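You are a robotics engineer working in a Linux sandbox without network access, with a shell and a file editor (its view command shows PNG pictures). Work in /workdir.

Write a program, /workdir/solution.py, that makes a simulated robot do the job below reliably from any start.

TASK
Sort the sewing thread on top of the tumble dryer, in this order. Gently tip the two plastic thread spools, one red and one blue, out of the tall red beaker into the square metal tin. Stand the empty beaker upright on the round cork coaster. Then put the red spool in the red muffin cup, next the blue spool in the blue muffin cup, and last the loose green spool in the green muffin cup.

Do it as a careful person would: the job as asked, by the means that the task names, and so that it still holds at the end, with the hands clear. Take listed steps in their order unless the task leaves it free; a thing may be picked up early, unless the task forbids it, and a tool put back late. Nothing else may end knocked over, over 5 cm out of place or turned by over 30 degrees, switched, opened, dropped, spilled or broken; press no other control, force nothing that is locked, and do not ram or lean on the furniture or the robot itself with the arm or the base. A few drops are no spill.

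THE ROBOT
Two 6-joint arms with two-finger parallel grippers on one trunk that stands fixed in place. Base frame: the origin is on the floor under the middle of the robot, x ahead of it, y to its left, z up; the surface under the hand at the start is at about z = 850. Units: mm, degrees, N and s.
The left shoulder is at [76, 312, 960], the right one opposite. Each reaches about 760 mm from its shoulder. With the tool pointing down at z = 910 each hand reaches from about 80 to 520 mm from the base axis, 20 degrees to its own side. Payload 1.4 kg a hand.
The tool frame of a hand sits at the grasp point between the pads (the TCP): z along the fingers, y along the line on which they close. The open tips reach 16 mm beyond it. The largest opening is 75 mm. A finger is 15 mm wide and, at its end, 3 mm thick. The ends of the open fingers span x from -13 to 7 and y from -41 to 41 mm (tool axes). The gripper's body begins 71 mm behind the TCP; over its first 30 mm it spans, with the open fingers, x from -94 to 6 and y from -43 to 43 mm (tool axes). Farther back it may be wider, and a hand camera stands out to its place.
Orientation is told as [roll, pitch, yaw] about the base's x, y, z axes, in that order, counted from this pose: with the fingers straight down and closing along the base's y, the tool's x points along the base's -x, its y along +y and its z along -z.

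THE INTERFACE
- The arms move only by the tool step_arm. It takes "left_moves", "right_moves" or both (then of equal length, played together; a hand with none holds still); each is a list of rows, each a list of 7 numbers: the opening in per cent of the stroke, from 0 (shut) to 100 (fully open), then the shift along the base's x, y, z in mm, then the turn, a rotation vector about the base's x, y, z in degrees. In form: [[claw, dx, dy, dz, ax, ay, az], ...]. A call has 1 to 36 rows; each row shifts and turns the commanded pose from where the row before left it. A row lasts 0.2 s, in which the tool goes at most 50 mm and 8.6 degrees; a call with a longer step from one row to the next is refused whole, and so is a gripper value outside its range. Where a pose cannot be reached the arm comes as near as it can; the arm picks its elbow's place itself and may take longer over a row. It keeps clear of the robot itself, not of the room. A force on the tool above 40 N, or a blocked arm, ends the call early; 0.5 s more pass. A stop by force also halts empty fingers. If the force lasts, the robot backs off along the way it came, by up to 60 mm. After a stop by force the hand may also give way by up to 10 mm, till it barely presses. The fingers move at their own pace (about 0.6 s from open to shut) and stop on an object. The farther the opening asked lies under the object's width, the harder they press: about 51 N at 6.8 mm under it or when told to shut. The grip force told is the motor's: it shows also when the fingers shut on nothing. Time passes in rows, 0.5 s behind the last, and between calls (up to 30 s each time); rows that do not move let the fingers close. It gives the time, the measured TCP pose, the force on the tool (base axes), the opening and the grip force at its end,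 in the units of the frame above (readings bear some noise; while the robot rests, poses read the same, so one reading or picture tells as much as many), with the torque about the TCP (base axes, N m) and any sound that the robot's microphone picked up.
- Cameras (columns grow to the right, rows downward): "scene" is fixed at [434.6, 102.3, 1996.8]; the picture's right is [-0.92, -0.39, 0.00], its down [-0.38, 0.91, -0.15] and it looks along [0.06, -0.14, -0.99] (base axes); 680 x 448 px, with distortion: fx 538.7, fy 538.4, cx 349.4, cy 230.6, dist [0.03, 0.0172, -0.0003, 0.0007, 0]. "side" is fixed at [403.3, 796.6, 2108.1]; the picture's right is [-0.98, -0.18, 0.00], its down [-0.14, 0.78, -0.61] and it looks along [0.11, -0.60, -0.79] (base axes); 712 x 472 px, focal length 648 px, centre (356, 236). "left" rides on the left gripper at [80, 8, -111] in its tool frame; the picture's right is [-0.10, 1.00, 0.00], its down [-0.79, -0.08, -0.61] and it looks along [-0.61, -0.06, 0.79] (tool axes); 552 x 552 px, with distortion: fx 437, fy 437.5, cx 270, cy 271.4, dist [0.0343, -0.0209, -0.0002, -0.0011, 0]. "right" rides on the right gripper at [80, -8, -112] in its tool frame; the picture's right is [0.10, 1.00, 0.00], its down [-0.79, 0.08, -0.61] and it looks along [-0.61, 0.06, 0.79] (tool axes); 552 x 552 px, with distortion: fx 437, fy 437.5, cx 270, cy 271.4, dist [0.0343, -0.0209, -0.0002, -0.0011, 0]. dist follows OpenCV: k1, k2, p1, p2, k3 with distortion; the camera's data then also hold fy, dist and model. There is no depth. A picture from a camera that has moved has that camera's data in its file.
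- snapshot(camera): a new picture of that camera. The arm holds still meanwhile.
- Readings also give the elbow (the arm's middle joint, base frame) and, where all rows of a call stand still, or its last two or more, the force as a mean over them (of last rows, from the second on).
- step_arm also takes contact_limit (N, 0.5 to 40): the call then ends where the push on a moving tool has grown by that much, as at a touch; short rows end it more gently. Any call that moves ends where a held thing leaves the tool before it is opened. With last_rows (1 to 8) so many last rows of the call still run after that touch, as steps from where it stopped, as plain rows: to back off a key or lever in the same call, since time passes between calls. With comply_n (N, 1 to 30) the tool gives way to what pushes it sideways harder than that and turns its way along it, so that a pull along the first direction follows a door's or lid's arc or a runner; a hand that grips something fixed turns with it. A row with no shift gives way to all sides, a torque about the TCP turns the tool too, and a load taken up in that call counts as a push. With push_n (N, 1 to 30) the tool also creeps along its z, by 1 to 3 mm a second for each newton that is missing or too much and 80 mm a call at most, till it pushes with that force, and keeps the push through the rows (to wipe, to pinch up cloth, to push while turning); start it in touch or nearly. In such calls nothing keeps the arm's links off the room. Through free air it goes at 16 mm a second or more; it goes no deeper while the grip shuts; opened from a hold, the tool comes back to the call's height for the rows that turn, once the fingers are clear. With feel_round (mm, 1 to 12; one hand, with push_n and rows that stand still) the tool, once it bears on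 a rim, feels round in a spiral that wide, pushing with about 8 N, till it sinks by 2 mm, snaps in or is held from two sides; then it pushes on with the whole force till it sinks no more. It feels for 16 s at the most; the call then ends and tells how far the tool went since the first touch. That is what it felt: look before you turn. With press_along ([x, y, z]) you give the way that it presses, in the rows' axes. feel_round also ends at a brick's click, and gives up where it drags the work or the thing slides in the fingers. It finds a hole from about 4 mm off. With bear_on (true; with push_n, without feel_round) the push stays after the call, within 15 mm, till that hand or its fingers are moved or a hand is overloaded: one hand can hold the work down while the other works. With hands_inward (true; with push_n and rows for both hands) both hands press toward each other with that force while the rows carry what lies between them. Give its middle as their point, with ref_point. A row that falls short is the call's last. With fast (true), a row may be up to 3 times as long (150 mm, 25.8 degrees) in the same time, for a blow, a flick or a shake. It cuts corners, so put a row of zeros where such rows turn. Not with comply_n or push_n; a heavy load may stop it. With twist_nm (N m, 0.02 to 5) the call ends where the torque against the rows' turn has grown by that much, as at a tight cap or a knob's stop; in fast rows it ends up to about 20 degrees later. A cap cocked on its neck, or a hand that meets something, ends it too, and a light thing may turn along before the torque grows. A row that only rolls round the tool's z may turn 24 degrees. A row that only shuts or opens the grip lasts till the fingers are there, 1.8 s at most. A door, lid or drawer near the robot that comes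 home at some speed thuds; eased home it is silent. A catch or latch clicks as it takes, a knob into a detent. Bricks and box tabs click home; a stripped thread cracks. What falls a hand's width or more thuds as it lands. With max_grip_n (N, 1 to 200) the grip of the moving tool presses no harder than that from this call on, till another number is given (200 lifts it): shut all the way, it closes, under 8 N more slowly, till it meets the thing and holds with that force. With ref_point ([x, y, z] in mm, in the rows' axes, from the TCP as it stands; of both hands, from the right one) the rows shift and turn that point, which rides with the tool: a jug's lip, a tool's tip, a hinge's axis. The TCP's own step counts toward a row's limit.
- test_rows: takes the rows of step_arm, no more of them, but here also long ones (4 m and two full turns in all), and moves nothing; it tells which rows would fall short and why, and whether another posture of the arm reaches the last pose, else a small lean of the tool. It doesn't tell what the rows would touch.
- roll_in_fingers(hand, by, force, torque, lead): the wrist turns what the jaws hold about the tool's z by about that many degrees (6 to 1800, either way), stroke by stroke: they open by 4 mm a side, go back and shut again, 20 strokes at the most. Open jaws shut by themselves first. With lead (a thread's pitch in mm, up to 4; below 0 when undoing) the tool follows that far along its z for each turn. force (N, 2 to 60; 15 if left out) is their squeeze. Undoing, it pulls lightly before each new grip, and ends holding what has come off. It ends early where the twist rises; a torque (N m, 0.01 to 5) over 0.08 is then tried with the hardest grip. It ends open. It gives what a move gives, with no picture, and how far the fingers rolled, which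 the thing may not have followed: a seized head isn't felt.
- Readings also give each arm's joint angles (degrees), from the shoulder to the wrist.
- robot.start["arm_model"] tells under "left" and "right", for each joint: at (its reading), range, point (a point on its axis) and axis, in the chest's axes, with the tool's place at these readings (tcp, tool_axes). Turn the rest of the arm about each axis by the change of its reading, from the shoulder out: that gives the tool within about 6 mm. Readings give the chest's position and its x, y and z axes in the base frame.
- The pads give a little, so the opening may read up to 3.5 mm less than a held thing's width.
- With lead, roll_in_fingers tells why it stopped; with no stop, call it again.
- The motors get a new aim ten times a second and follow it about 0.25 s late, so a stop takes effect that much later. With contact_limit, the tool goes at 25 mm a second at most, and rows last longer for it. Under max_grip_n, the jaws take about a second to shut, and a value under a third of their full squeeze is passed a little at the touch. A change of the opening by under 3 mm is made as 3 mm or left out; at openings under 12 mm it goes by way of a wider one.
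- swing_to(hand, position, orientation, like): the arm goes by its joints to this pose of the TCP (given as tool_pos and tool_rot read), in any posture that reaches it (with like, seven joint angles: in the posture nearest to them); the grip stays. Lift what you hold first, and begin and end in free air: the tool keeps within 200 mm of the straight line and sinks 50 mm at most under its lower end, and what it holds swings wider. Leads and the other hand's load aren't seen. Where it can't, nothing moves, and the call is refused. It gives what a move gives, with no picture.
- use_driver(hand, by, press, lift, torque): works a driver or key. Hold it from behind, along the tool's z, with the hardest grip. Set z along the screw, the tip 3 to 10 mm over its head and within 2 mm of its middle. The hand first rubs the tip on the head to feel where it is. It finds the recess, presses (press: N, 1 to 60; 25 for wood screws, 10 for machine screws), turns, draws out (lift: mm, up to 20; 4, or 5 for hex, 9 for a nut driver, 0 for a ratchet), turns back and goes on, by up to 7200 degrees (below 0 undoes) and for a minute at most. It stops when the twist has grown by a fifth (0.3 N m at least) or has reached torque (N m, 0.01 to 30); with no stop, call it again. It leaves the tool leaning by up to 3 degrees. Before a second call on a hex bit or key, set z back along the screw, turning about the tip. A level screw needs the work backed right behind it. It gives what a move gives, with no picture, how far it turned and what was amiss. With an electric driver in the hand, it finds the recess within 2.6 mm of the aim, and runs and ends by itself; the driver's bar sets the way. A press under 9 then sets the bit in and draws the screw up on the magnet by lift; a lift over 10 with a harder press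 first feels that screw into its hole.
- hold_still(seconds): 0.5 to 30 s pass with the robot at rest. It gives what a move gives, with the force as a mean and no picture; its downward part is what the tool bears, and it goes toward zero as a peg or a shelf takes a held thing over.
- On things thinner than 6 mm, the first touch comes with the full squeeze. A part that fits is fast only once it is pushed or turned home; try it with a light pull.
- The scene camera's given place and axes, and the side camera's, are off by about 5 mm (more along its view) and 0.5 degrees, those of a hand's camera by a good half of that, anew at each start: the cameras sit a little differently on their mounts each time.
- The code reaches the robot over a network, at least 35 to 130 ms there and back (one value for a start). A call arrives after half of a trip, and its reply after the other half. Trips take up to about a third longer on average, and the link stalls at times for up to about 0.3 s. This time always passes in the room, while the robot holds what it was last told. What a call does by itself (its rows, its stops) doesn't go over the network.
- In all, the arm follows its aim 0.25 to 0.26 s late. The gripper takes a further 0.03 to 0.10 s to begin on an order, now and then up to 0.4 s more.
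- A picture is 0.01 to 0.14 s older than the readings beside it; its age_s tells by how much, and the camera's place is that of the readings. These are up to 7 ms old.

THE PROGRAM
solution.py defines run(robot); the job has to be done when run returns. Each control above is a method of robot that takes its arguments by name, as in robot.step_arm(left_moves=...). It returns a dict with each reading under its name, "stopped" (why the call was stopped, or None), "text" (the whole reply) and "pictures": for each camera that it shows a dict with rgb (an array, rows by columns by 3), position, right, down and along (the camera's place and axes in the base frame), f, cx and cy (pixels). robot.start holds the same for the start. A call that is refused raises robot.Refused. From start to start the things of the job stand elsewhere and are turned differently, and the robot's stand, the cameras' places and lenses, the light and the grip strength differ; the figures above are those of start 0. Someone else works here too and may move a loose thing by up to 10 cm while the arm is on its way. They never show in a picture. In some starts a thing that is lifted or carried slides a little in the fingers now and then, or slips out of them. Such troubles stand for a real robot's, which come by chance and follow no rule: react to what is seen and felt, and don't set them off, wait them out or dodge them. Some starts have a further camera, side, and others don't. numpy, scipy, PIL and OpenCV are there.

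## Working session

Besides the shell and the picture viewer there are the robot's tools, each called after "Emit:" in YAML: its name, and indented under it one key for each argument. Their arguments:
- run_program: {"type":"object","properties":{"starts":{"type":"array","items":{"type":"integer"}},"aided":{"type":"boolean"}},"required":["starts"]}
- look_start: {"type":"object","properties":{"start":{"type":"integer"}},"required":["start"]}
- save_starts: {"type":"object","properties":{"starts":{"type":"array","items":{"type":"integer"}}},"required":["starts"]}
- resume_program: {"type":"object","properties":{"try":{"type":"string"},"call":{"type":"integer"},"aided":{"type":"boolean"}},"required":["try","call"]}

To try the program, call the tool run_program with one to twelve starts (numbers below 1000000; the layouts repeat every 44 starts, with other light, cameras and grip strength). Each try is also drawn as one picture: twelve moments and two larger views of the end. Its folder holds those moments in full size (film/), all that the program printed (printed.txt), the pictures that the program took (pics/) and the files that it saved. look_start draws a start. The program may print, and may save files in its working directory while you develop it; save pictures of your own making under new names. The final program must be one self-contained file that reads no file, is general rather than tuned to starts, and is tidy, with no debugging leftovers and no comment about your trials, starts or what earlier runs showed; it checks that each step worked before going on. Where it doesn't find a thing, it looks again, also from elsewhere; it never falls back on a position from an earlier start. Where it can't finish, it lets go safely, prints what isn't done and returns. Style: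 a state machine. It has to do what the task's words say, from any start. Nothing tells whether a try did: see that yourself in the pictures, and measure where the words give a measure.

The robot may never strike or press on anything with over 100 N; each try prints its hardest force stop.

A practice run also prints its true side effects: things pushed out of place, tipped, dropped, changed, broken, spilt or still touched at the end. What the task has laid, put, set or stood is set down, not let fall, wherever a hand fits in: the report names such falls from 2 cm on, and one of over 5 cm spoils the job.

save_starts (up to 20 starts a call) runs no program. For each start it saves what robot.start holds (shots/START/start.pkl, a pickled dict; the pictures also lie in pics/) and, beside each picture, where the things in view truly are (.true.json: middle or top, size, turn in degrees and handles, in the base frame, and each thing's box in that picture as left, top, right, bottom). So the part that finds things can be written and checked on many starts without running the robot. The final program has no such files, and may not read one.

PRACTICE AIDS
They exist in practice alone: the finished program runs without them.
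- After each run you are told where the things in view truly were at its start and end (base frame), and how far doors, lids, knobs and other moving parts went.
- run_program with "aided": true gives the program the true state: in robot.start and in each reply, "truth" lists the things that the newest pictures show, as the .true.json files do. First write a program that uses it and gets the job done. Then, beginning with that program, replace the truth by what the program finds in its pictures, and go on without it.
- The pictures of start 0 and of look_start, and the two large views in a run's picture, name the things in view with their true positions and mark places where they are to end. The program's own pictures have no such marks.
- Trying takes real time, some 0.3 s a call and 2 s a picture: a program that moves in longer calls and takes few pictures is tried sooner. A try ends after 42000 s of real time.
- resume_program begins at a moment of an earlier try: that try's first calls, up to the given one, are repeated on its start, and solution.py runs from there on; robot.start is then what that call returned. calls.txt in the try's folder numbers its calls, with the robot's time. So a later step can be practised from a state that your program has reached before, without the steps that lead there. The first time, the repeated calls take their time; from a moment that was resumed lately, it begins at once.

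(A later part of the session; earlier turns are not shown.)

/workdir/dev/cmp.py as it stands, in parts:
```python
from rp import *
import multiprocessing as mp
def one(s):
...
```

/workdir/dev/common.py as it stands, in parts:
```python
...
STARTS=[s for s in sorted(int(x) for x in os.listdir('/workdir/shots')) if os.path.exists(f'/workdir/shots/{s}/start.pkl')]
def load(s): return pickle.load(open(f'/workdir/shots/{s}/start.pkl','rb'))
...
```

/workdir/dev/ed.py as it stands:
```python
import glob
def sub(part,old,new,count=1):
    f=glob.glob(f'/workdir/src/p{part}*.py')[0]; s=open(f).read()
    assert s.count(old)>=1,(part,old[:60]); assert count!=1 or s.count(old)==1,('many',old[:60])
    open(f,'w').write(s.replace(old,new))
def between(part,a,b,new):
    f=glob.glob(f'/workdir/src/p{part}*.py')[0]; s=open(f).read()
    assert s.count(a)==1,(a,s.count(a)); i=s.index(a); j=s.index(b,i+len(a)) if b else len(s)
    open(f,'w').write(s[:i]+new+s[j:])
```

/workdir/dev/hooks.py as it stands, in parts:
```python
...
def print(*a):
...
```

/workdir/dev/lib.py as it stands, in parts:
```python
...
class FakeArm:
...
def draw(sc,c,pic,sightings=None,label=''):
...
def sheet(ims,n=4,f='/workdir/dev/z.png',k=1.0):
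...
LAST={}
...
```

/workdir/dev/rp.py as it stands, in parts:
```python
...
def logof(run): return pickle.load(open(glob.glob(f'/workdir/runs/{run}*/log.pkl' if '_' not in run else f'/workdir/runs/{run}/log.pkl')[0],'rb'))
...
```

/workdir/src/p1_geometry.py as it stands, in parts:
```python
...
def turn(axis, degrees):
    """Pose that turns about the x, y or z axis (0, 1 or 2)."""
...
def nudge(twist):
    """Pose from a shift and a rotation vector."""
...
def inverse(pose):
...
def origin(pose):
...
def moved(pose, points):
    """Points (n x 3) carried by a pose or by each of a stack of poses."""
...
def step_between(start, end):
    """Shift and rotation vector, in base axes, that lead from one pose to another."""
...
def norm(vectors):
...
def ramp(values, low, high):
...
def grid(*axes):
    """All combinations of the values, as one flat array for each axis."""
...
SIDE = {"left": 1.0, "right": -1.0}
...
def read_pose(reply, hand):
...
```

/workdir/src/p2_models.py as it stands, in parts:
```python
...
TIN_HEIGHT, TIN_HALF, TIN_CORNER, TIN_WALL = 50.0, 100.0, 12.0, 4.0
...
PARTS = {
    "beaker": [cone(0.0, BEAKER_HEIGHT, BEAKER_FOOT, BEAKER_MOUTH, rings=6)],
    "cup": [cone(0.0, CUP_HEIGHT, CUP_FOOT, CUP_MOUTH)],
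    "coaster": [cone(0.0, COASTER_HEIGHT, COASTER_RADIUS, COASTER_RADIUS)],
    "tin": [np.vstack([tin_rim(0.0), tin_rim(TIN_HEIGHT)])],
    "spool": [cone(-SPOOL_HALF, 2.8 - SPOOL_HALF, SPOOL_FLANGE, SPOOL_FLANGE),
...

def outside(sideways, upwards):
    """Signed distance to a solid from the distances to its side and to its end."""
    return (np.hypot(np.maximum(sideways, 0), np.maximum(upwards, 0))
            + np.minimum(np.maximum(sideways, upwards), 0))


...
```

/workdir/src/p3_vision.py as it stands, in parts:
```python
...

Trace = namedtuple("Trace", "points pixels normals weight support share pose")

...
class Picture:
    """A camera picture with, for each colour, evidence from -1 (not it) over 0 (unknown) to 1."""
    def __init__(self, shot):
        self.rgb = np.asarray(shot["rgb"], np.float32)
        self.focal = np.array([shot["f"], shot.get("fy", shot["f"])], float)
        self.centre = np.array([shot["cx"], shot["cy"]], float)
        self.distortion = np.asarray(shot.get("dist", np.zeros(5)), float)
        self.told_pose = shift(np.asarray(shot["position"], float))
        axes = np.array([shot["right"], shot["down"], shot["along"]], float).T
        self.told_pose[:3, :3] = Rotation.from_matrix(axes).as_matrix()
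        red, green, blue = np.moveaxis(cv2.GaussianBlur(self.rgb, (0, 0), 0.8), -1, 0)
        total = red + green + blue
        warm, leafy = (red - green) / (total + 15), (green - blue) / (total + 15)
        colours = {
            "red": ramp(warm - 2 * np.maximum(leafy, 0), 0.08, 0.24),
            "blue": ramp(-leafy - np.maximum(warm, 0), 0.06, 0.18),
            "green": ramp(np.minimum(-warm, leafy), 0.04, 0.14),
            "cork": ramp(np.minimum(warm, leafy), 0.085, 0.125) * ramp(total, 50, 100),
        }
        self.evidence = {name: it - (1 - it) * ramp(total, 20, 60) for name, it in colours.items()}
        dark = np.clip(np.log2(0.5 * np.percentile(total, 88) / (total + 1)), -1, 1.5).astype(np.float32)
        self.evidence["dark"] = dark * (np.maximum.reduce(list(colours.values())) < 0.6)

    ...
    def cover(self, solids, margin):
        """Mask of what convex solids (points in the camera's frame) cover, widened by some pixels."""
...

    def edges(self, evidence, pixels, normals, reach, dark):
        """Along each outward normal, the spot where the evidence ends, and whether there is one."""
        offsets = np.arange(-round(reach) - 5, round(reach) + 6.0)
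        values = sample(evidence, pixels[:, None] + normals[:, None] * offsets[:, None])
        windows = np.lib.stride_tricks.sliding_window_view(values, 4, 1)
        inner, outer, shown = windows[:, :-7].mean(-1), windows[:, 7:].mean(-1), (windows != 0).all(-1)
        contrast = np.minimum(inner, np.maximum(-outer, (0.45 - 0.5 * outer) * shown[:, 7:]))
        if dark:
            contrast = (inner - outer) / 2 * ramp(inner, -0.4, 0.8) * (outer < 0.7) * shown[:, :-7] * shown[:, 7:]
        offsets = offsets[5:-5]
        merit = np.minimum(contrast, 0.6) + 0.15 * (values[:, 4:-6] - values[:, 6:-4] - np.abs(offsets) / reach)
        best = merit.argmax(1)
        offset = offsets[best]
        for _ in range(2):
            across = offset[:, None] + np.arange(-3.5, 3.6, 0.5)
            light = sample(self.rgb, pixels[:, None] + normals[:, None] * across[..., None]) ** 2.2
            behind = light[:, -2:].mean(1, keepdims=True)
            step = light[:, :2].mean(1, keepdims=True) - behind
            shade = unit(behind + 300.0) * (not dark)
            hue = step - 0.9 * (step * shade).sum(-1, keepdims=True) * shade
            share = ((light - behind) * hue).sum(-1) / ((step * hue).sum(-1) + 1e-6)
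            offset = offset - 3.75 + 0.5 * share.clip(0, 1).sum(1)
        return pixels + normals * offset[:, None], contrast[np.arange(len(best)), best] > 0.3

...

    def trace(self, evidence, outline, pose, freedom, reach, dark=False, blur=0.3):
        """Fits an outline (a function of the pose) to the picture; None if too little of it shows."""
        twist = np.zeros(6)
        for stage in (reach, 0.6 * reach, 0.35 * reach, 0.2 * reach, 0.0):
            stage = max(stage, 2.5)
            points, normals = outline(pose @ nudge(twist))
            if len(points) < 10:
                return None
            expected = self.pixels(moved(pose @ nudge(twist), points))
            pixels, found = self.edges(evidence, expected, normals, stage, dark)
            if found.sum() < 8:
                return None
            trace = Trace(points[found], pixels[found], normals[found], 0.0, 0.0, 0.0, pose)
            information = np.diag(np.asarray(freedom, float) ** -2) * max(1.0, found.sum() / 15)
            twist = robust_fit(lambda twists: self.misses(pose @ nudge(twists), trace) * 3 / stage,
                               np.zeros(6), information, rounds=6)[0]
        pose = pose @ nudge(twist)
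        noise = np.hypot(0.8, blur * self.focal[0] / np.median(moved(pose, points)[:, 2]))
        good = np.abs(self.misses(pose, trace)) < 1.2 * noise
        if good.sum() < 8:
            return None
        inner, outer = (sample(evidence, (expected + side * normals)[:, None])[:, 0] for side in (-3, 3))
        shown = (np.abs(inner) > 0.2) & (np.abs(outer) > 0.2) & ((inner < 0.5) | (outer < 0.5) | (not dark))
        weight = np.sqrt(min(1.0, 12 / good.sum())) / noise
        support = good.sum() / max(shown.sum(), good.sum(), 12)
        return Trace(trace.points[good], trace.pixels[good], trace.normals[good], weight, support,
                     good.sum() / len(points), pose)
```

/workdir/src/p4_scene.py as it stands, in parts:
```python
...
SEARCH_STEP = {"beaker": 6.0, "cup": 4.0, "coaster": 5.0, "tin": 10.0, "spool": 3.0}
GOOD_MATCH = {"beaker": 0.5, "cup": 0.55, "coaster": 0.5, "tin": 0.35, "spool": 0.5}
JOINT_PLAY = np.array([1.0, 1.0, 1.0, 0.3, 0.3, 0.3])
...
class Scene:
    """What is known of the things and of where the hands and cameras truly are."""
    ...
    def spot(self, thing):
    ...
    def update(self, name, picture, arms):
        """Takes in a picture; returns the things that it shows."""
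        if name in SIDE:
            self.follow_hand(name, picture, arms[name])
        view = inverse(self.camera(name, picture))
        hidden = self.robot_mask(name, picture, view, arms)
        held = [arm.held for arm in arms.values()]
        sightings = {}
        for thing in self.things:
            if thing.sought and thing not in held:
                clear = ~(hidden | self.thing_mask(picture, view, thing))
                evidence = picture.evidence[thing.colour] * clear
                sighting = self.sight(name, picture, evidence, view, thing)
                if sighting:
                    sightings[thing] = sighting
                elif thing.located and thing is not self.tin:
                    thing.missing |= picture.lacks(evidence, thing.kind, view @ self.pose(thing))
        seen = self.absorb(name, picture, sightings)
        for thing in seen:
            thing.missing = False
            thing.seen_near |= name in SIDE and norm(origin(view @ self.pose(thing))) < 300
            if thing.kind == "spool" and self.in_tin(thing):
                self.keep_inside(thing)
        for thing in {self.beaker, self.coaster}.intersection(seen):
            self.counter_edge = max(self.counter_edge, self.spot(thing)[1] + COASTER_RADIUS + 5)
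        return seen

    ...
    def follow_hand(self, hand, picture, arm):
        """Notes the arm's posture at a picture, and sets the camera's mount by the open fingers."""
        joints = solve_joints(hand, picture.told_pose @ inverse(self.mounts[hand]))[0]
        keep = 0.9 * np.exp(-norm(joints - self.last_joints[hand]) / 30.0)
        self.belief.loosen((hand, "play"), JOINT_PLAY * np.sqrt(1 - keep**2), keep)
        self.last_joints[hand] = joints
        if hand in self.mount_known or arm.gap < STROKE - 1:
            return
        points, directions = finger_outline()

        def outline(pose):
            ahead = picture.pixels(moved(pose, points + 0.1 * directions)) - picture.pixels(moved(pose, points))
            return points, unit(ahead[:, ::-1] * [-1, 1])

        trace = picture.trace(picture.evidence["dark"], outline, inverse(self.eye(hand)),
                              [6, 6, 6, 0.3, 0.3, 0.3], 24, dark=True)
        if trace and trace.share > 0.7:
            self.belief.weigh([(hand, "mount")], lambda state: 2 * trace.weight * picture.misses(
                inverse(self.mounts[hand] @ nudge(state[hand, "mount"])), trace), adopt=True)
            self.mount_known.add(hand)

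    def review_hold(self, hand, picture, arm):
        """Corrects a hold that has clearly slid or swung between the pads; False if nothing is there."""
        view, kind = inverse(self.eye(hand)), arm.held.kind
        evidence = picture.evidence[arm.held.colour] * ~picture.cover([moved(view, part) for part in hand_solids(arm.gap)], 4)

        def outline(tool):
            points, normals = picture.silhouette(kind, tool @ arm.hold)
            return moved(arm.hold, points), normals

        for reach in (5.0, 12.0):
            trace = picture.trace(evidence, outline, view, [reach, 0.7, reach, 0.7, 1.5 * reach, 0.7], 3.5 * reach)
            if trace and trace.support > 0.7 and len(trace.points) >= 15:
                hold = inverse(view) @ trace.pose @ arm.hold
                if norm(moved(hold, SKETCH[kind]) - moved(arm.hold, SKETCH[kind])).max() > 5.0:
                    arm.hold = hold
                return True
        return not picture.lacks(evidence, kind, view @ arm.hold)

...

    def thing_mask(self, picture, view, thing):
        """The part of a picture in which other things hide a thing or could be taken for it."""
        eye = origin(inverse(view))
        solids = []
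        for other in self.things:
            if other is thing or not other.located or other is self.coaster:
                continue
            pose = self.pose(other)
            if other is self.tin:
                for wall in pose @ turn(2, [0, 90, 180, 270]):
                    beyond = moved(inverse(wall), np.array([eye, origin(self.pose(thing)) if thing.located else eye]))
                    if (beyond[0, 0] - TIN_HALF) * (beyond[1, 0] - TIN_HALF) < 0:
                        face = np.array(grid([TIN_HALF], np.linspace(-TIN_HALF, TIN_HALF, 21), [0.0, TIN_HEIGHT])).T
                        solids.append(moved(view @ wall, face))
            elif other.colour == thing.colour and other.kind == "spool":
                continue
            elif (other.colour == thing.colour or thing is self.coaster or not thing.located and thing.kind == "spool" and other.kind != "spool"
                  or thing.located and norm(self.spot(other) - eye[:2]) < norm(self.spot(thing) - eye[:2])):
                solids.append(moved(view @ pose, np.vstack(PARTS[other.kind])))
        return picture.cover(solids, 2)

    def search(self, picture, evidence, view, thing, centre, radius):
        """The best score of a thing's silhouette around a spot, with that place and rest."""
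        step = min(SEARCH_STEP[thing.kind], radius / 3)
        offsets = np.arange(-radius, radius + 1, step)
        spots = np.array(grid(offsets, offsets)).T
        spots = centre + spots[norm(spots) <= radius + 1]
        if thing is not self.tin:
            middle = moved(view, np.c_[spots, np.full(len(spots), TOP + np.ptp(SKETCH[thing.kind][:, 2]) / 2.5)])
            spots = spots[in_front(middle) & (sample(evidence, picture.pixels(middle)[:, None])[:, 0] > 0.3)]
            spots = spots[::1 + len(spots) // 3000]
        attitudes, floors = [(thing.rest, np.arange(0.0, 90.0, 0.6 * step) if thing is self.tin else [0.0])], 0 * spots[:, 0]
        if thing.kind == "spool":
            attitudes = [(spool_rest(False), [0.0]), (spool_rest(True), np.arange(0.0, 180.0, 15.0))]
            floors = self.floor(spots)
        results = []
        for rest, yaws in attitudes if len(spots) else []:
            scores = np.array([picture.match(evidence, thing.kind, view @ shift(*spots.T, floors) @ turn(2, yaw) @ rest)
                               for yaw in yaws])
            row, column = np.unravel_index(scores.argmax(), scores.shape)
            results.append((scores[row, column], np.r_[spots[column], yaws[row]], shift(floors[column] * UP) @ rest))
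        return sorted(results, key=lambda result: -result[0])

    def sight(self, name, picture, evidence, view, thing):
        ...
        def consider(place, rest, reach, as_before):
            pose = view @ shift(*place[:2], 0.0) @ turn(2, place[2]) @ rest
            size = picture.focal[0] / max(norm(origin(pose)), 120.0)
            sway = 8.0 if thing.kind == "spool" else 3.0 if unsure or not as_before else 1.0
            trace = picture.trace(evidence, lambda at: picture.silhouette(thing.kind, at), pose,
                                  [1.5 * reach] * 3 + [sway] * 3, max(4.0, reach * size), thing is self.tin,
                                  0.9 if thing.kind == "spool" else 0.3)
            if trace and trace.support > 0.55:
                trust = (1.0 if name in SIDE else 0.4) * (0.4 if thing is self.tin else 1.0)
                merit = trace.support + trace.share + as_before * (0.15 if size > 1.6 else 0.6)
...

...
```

View /workdir/dev/z.png

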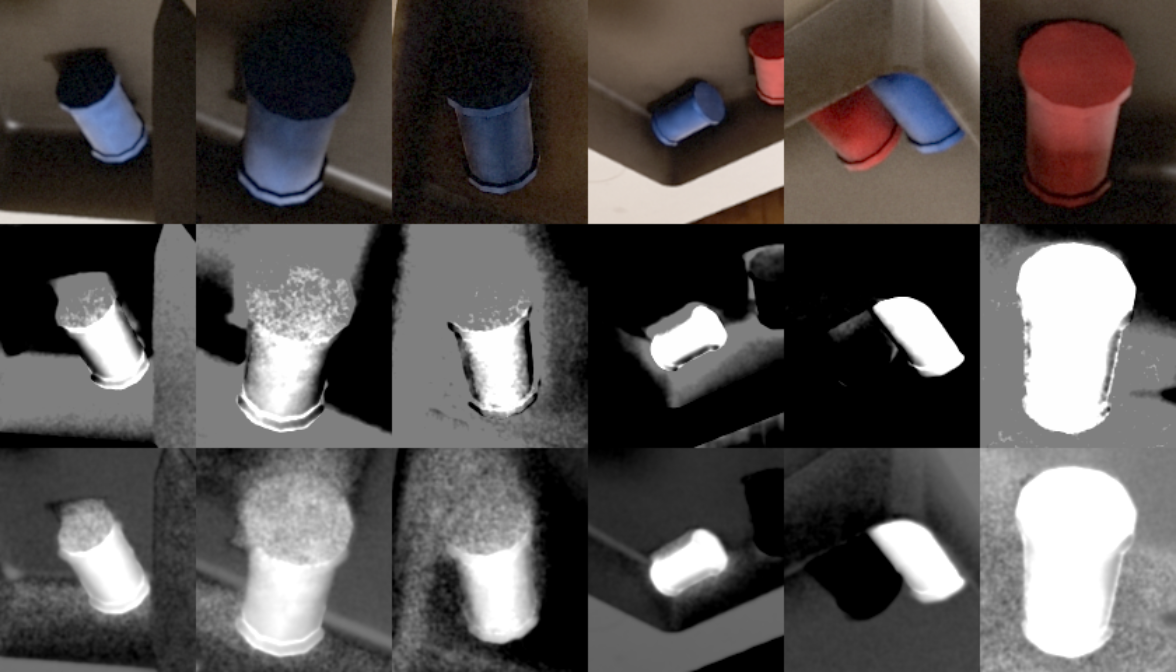

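```bash
cd /workdir/dev; cat > q.py <<'E'
from lib import *
o=[]
for s in STARTS:
    for c,sh in load(s)['pictures'].items():
        x=np.asarray(sh['rgb'],float)[::4,::4].reshape(-1,3); t=x.sum(1); m=(t>np.percentile(t,75))&(x.max(1)<250)&(np.ptp(x,axis=1)<.35*x.max(1))
        if m.sum()>200: o.append(np.percentile((x[m,2]-x[m,0])/t[m],[50,90]))
print(np.percentile(np.array(o)*100,[0,5,50,95,100],axis=0).T)
E
python3 q.py; python3 - <<'E'
from ed import *
sub(3,'''"blue": ramp(-leafy - np.maximum(warm, 0), 0.06, 0.18),''','''"blue": ramp(np.minimum(-leafy - warm, -2.5 * leafy), 0.025, 0.125),''')
sub(3,"it - (1 - it) * ramp(total, 20, 60) for name","it - (1 - it) * ramp(total, -1, 50) ** 2 for name")
sub(4,'"tin": 0.35, "spool": 0.5}','"tin": 0.35, "spool": 0.4}')
E
python3 vreg.py; python3 cmp.py
```

```text
[[-9.4 -7.1 -3.8 -0.4  2.4]
 [-6.3 -4.3 -2.3  0.8  3.4]]
right {'ok': 39, 'miss': 8, 'pose': 5, 'FALSE': 2}
left {'miss': 10, 'ok': 1, 'pose': 2, 'FALSE': 1}
scene {'pose': 14, 'ok': 31, 'FALSE': 3}
side {'miss': 4, 'pose': 12, 'ok': 23, 'FALSE': 3}
[('072', 51, 'm'), ('072', 64, 'p'), ('0726', 82, 'm'), ('0726', 82, 'm'), ('0726', 82, 'F'), ('0726', 91, 'm'), ('0726', 108, 'm'), ('0726', 108, 'm'), ('0726', 108, 'F'), ('0810', 40, 'p'), ('0810', 40, 'm'), ('0810', 69, 'm'), ('0810', 69, 'p'), ('082', 41, 'p'), ('082', 46, 'F'), ('082', 72, 'p'), ('084', 70, 'F'), ('084', 70, 'F'), ('084', 70, 'F'), ('084', 74, 'F'), ('084', 74, 'F'), ('084', 74, 'F')]
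beaker fixed n83 sup 0.90 sh 0.86 err 1.50
cup fixed n252 sup 0.84 sh 0.82 err 0.73
coaster fixed n75 sup 0.97 sh 0.91 hand n5 sup 0.90 sh 0.74 err 1.41
tin fixed n85 sup 0.96 sh 0.83 err 1.53
spool fixed n53 sup 0.97 sh 0.90 hand n15 sup 0.95 sh 0.60 err 2.19
[(1, 'green spool', 10), (2, 'coaster', 14), (6, 'green spool', 99), (7, 'red cup', 12), (12, 'green spool', 8), (16, 'coaster', 9), (20, 'beaker', 99), (20, 'blue cup', 99), (22, 'green spool', 12), (28, 'green spool', 8), (29, 'coaster', 15), (33, 'green spool', 15), (41, 'green spool', 10)]
```

```bash
cd /workdir/dev; python3 - <<'E'
from ed import *
between(4,"    def thing_mask(","    def search(",'''    def evidence_for(self, picture, view, thing):
        """A thing's evidence, but none for it on things of its colour and none against it where it may be hidden."""
        eye = origin(inverse(view))
        alike, screens = [], []
        for other in self.things:
            if other is thing or not other.located or other is self.coaster:
                continue
            pose = self.pose(other)
            solid = moved(view @ pose, np.vstack(PARTS[other.kind]))
            if other is self.tin:
                behind = origin(self.pose(thing) if thing.located else pose) if thing.located or thing.kind == "spool" else eye
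                for wall in pose @ turn(2, [0, 90, 180, 270]):
                    if np.prod(moved(inverse(wall), np.array([eye, behind]))[:, 0] - TIN_HALF) < 0:
                        screens.append(moved(view @ wall, TIN_FACE))
            elif other.colour == thing.colour:
                alike += [solid] * (other.kind != "spool")
            elif thing is self.coaster:
                alike.append(solid)
            elif not thing.located or norm(self.spot(other) - eye[:2]) < norm(self.spot(thing) - eye[:2]):
                screens.append(solid)
        evidence = picture.evidence[thing.colour]
        return evidence * ~(picture.cover(alike, 2) | picture.cover(screens, 2) & (evidence < 0.5))

''')
sub(4,'''                clear = ~(hidden | self.thing_mask(picture, view, thing))
                evidence = picture.evidence[thing.colour] * clear
''','''                evidence = self.evidence_for(picture, view, thing) * ~hidden
''')
sub(2,"def outside(sideways",'''TIN_FACE = np.array(grid([TIN_HALF], np.linspace(-TIN_HALF, TIN_HALF, 21), [0.0, TIN_HEIGHT])).T


def outside(sideways''')
sub(2,"}\n\n\nTIN_FACE","}\nTIN_FACE")
E
python3 vreg.py; python3 cmp.py | tail -2; python3 - <<'E'
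from rp import *
ims=[]
for s,cs in ((20,('scene','side')),(7,('scene','side'))):
    r=load(s); sc=Scene(r); arms={h:FakeArm(r,h) for h in SIDE}
    for c in cs:
        p=Picture(r['pictures'][c]); sc.update(c,p,arms); ims.append(draw(sc,c,p,LAST['s'],str(s)))
sheet(ims,4,k=.66)
E
```

```text
right {'ok': 41, 'miss': 5, 'pose': 5, 'FALSE': 1}
left {'miss': 10, 'ok': 2, 'pose': 1, 'FALSE': 1}
scene {'ok': 32, 'pose': 13, 'FALSE': 3}
side {'ok': 24, 'miss': 2, 'pose': 13, 'FALSE': 3}
[('072', 51, 'm'), ('072', 64, 'p'), ('0726', 82, 'm'), ('0726', 82, 'm'), ('0726', 82, 'F'), ('0810', 40, 'p'), ('0810', 40, 'm'), ('0810', 69, 'm'), ('0810', 69, 'p'), ('082', 41, 'p'), ('082', 46, 'F'), ('082', 72, 'p'), ('084', 70, 'F'), ('084', 70, 'F'), ('084', 70, 'F'), ('084', 74, 'F'), ('084', 74, 'F'), ('084', 74, 'F')]
spool fixed n53 sup 0.97 sh 0.90 hand n15 sup 0.95 sh 0.60 err 2.16
[(1, 'green spool', 10), (2, 'coaster', 14), (6, 'green spool', 99), (7, 'red cup', 12), (12, 'green spool', 8), (16, 'coaster', 9), (20, 'beaker', 99), (20, 'blue cup', 99), (22, 'green spool', 12), (28, 'green spool', 8), (29, 'coaster', 15), (33, 'green spool', 15), (41, 'green spool', 10)]
```

View /workdir/dev/z.png

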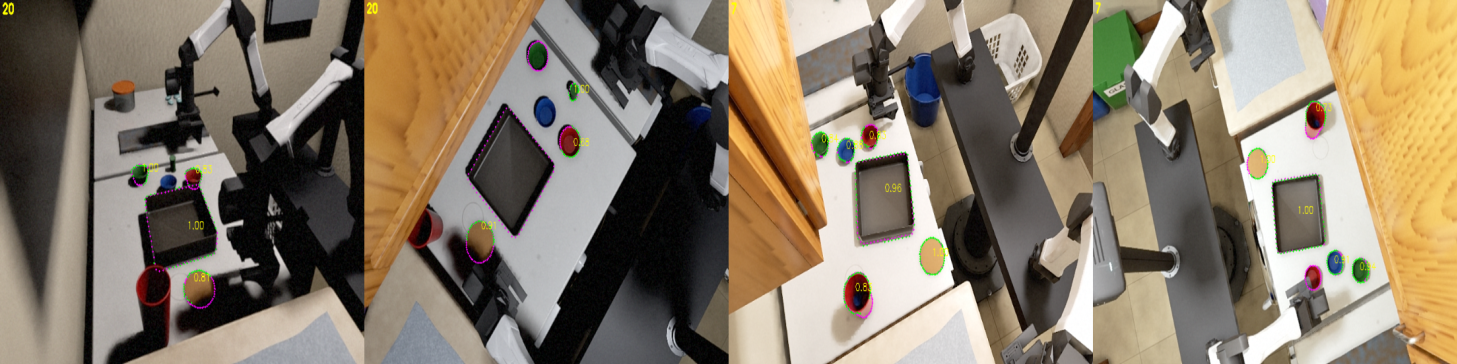

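```bash
cd /workdir/dev; python3 - <<'E'
from ed import *
sub(3,"def edges(self, evidence, pixels, normals, reach, dark):","def edges(self, evidence, kind, pixels, normals, reach):")
sub(3,'''        contrast = np.minimum(inner, np.maximum(-outer, (0.45 - 0.5 * outer) * shown[:, 7:]))
        if dark:
''','''        contrast = np.minimum(inner, np.maximum(-outer, (0.45 - 0.5 * outer) * shown[:, 7:] * (kind == "spool")))
        if kind in DARK_KINDS:
''')
sub(3,"* (not dark)\n            hue","* (kind not in DARK_KINDS)\n            hue")
sub(3,"def trace(self, evidence, outline, pose, freedom, reach, dark=False, blur=0.3):","def trace(self, evidence, kind, outline, pose, freedom, reach):")
sub(3,"self.edges(evidence, expected, normals, stage, dark)","self.edges(evidence, kind, expected, normals, stage)")
sub(3,"np.hypot(0.8, blur * self.focal[0]",'np.hypot(0.8, (0.9 if kind == "spool" else 0.3) * self.focal[0]')
sub(3,"| (not dark))","| (kind not in DARK_KINDS))")
sub(3,'Trace = namedtuple(','DARK_KINDS = ("tin", "fingers")\nTrace = namedtuple(')
sub(4,'''picture.trace(picture.evidence["dark"], outline, inverse(self.eye(hand)),
                              [6, 6, 6, 0.3, 0.3, 0.3], 24, dark=True)''','''picture.trace(picture.evidence["dark"], "fingers", outline, inverse(self.eye(hand)),
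                              [6, 6, 6, 0.3, 0.3, 0.3], 24)''')
sub(4,"picture.trace(evidence, outline, view,","picture.trace(evidence, kind, outline, view,")
sub(4,"picture.trace(evidence, lambda at:","picture.trace(evidence, thing.kind, lambda at:")
sub(4,''', thing is self.tin,
                                  0.9 if thing.kind == "spool" else 0.3)''',")")
E
python3 vreg.py | head -4; python3 cmp.py; grep -n "range" ../start0/*.json ../start0/* 2>/dev/null | head -3; python3 - <<'E'
from lib import *
print(load(2)['arm_model']['left']['range'])
E
```

```text
right {'ok': 41, 'miss': 5, 'pose': 5, 'FALSE': 1}
left {'miss': 10, 'ok': 2, 'pose': 1, 'FALSE': 1}
scene {'ok': 32, 'pose': 13, 'FALSE': 3}
side {'ok': 24, 'miss': 2, 'pose': 13, 'FALSE': 3}
beaker fixed n83 sup 0.90 sh 0.86 err 1.48
cup fixed n253 sup 0.84 sh 0.82 err 0.73
coaster fixed n75 sup 0.96 sh 0.91 hand n6 sup 0.87 sh 0.69 err 1.42
tin fixed n85 sup 0.97 sh 0.83 err 1.63
spool fixed n53 sup 0.97 sh 0.90 hand n15 sup 0.95 sh 0.60 err 2.18
[(1, 'green spool', 10), (2, 'coaster', 14), (6, 'green spool', 99), (7, 'red cup', 12), (12, 'green spool', 8), (16, 'coaster', 9), (20, 'beaker', 99), (22, 'green spool', 12), (28, 'green spool', 8), (29, 'coaster', 15), (33, 'green spool', 15), (41, 'green spool', 10)]
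[[-148.0, 173.0], [-88.0, 118.0], [0.0, 0.0], [2.0, 175.0], [-88.0, 88.0], [2.0, 178.0], [-118.0, 118.0]]
```

```bash
cd /workdir/dev; cat > q.py <<'E'
from rp import *
start,L=logof('007_start4')
C={h:read_pose(start,h) for h in SIDE}
for l in L:
    if l[0]=='call' and 'right_moves' in l[3]:
        for row in l[3]['right_moves']:
            P0=C['right']; P=nudge(np.array(row[1:]))@P0; P[:3,3]=origin(P0)+row[1:4]; C['right']=P
        r=l[4]; t=[x[60:200] for x in r['text'].split('\n') if 'reach' in x]
        if 281<=l[1]<=338 and (t or l[1]<297): print(l[1],len(l[3]['right_moves']),np.delete(r['right_joint angles'],2),step_between(read_pose(r,'right'),C['right']),t)
start,L=logof('007_start21')
print(min(l[4]['right_joint angles'][3] for l in L if l[0]=='call' and 'right_moves' in l[3]))
E
python3 q.py | cut -c1-260
```

```text
282 13 [ 23.5  39.6  55.2  51.5  86.5 -33.2] [ 0.2  6.  -3.3 -0.1 -0.9  0.7] []
284 13 [ -3.6 -19.1 104.8  72.5  78.8 -26.8] [-6.   4.2 -2.   0.3  0.  -0.2] []
288 17 [ 62.3  45.3  42.7  64.2 108.7   4.1] [-11.6  15.1  -9.3   0.2  -0.9   1.1] ['ow 17 (row 17: the arm would meet the other arm; short by 3.0 mm and 0.0 degrees)']
291 16 [  0.5 -22.7 109.   71.   80.1 -24.1] [-6.7  5.7 -2.6  0.2 -0.4  0.4] []
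296 3 [ -0.4 -21.8 109.6  72.   79.1 -25. ] [-3.4  5.3 -1.2  0.3 -0.5  0.4] []
333 17 [ 61.   46.6  43.   65.1 108.3   1.5] [-16.7  27.2 -12.2   0.1  -1.4   1.3] ['ow 16 (row 16: the arm would meet the other arm; short by 11.0 mm and 1.0 degrees)']
337 10 [ 61.1  46.7  43.3  64.6 108.3   1.5] [-33.6  -3.4   9.8  -4.1   1.    1.4] ['ow 1 (row 1: the arm would meet the other arm; short by 25.0 mm and 5.0 degrees)']
18.8
```

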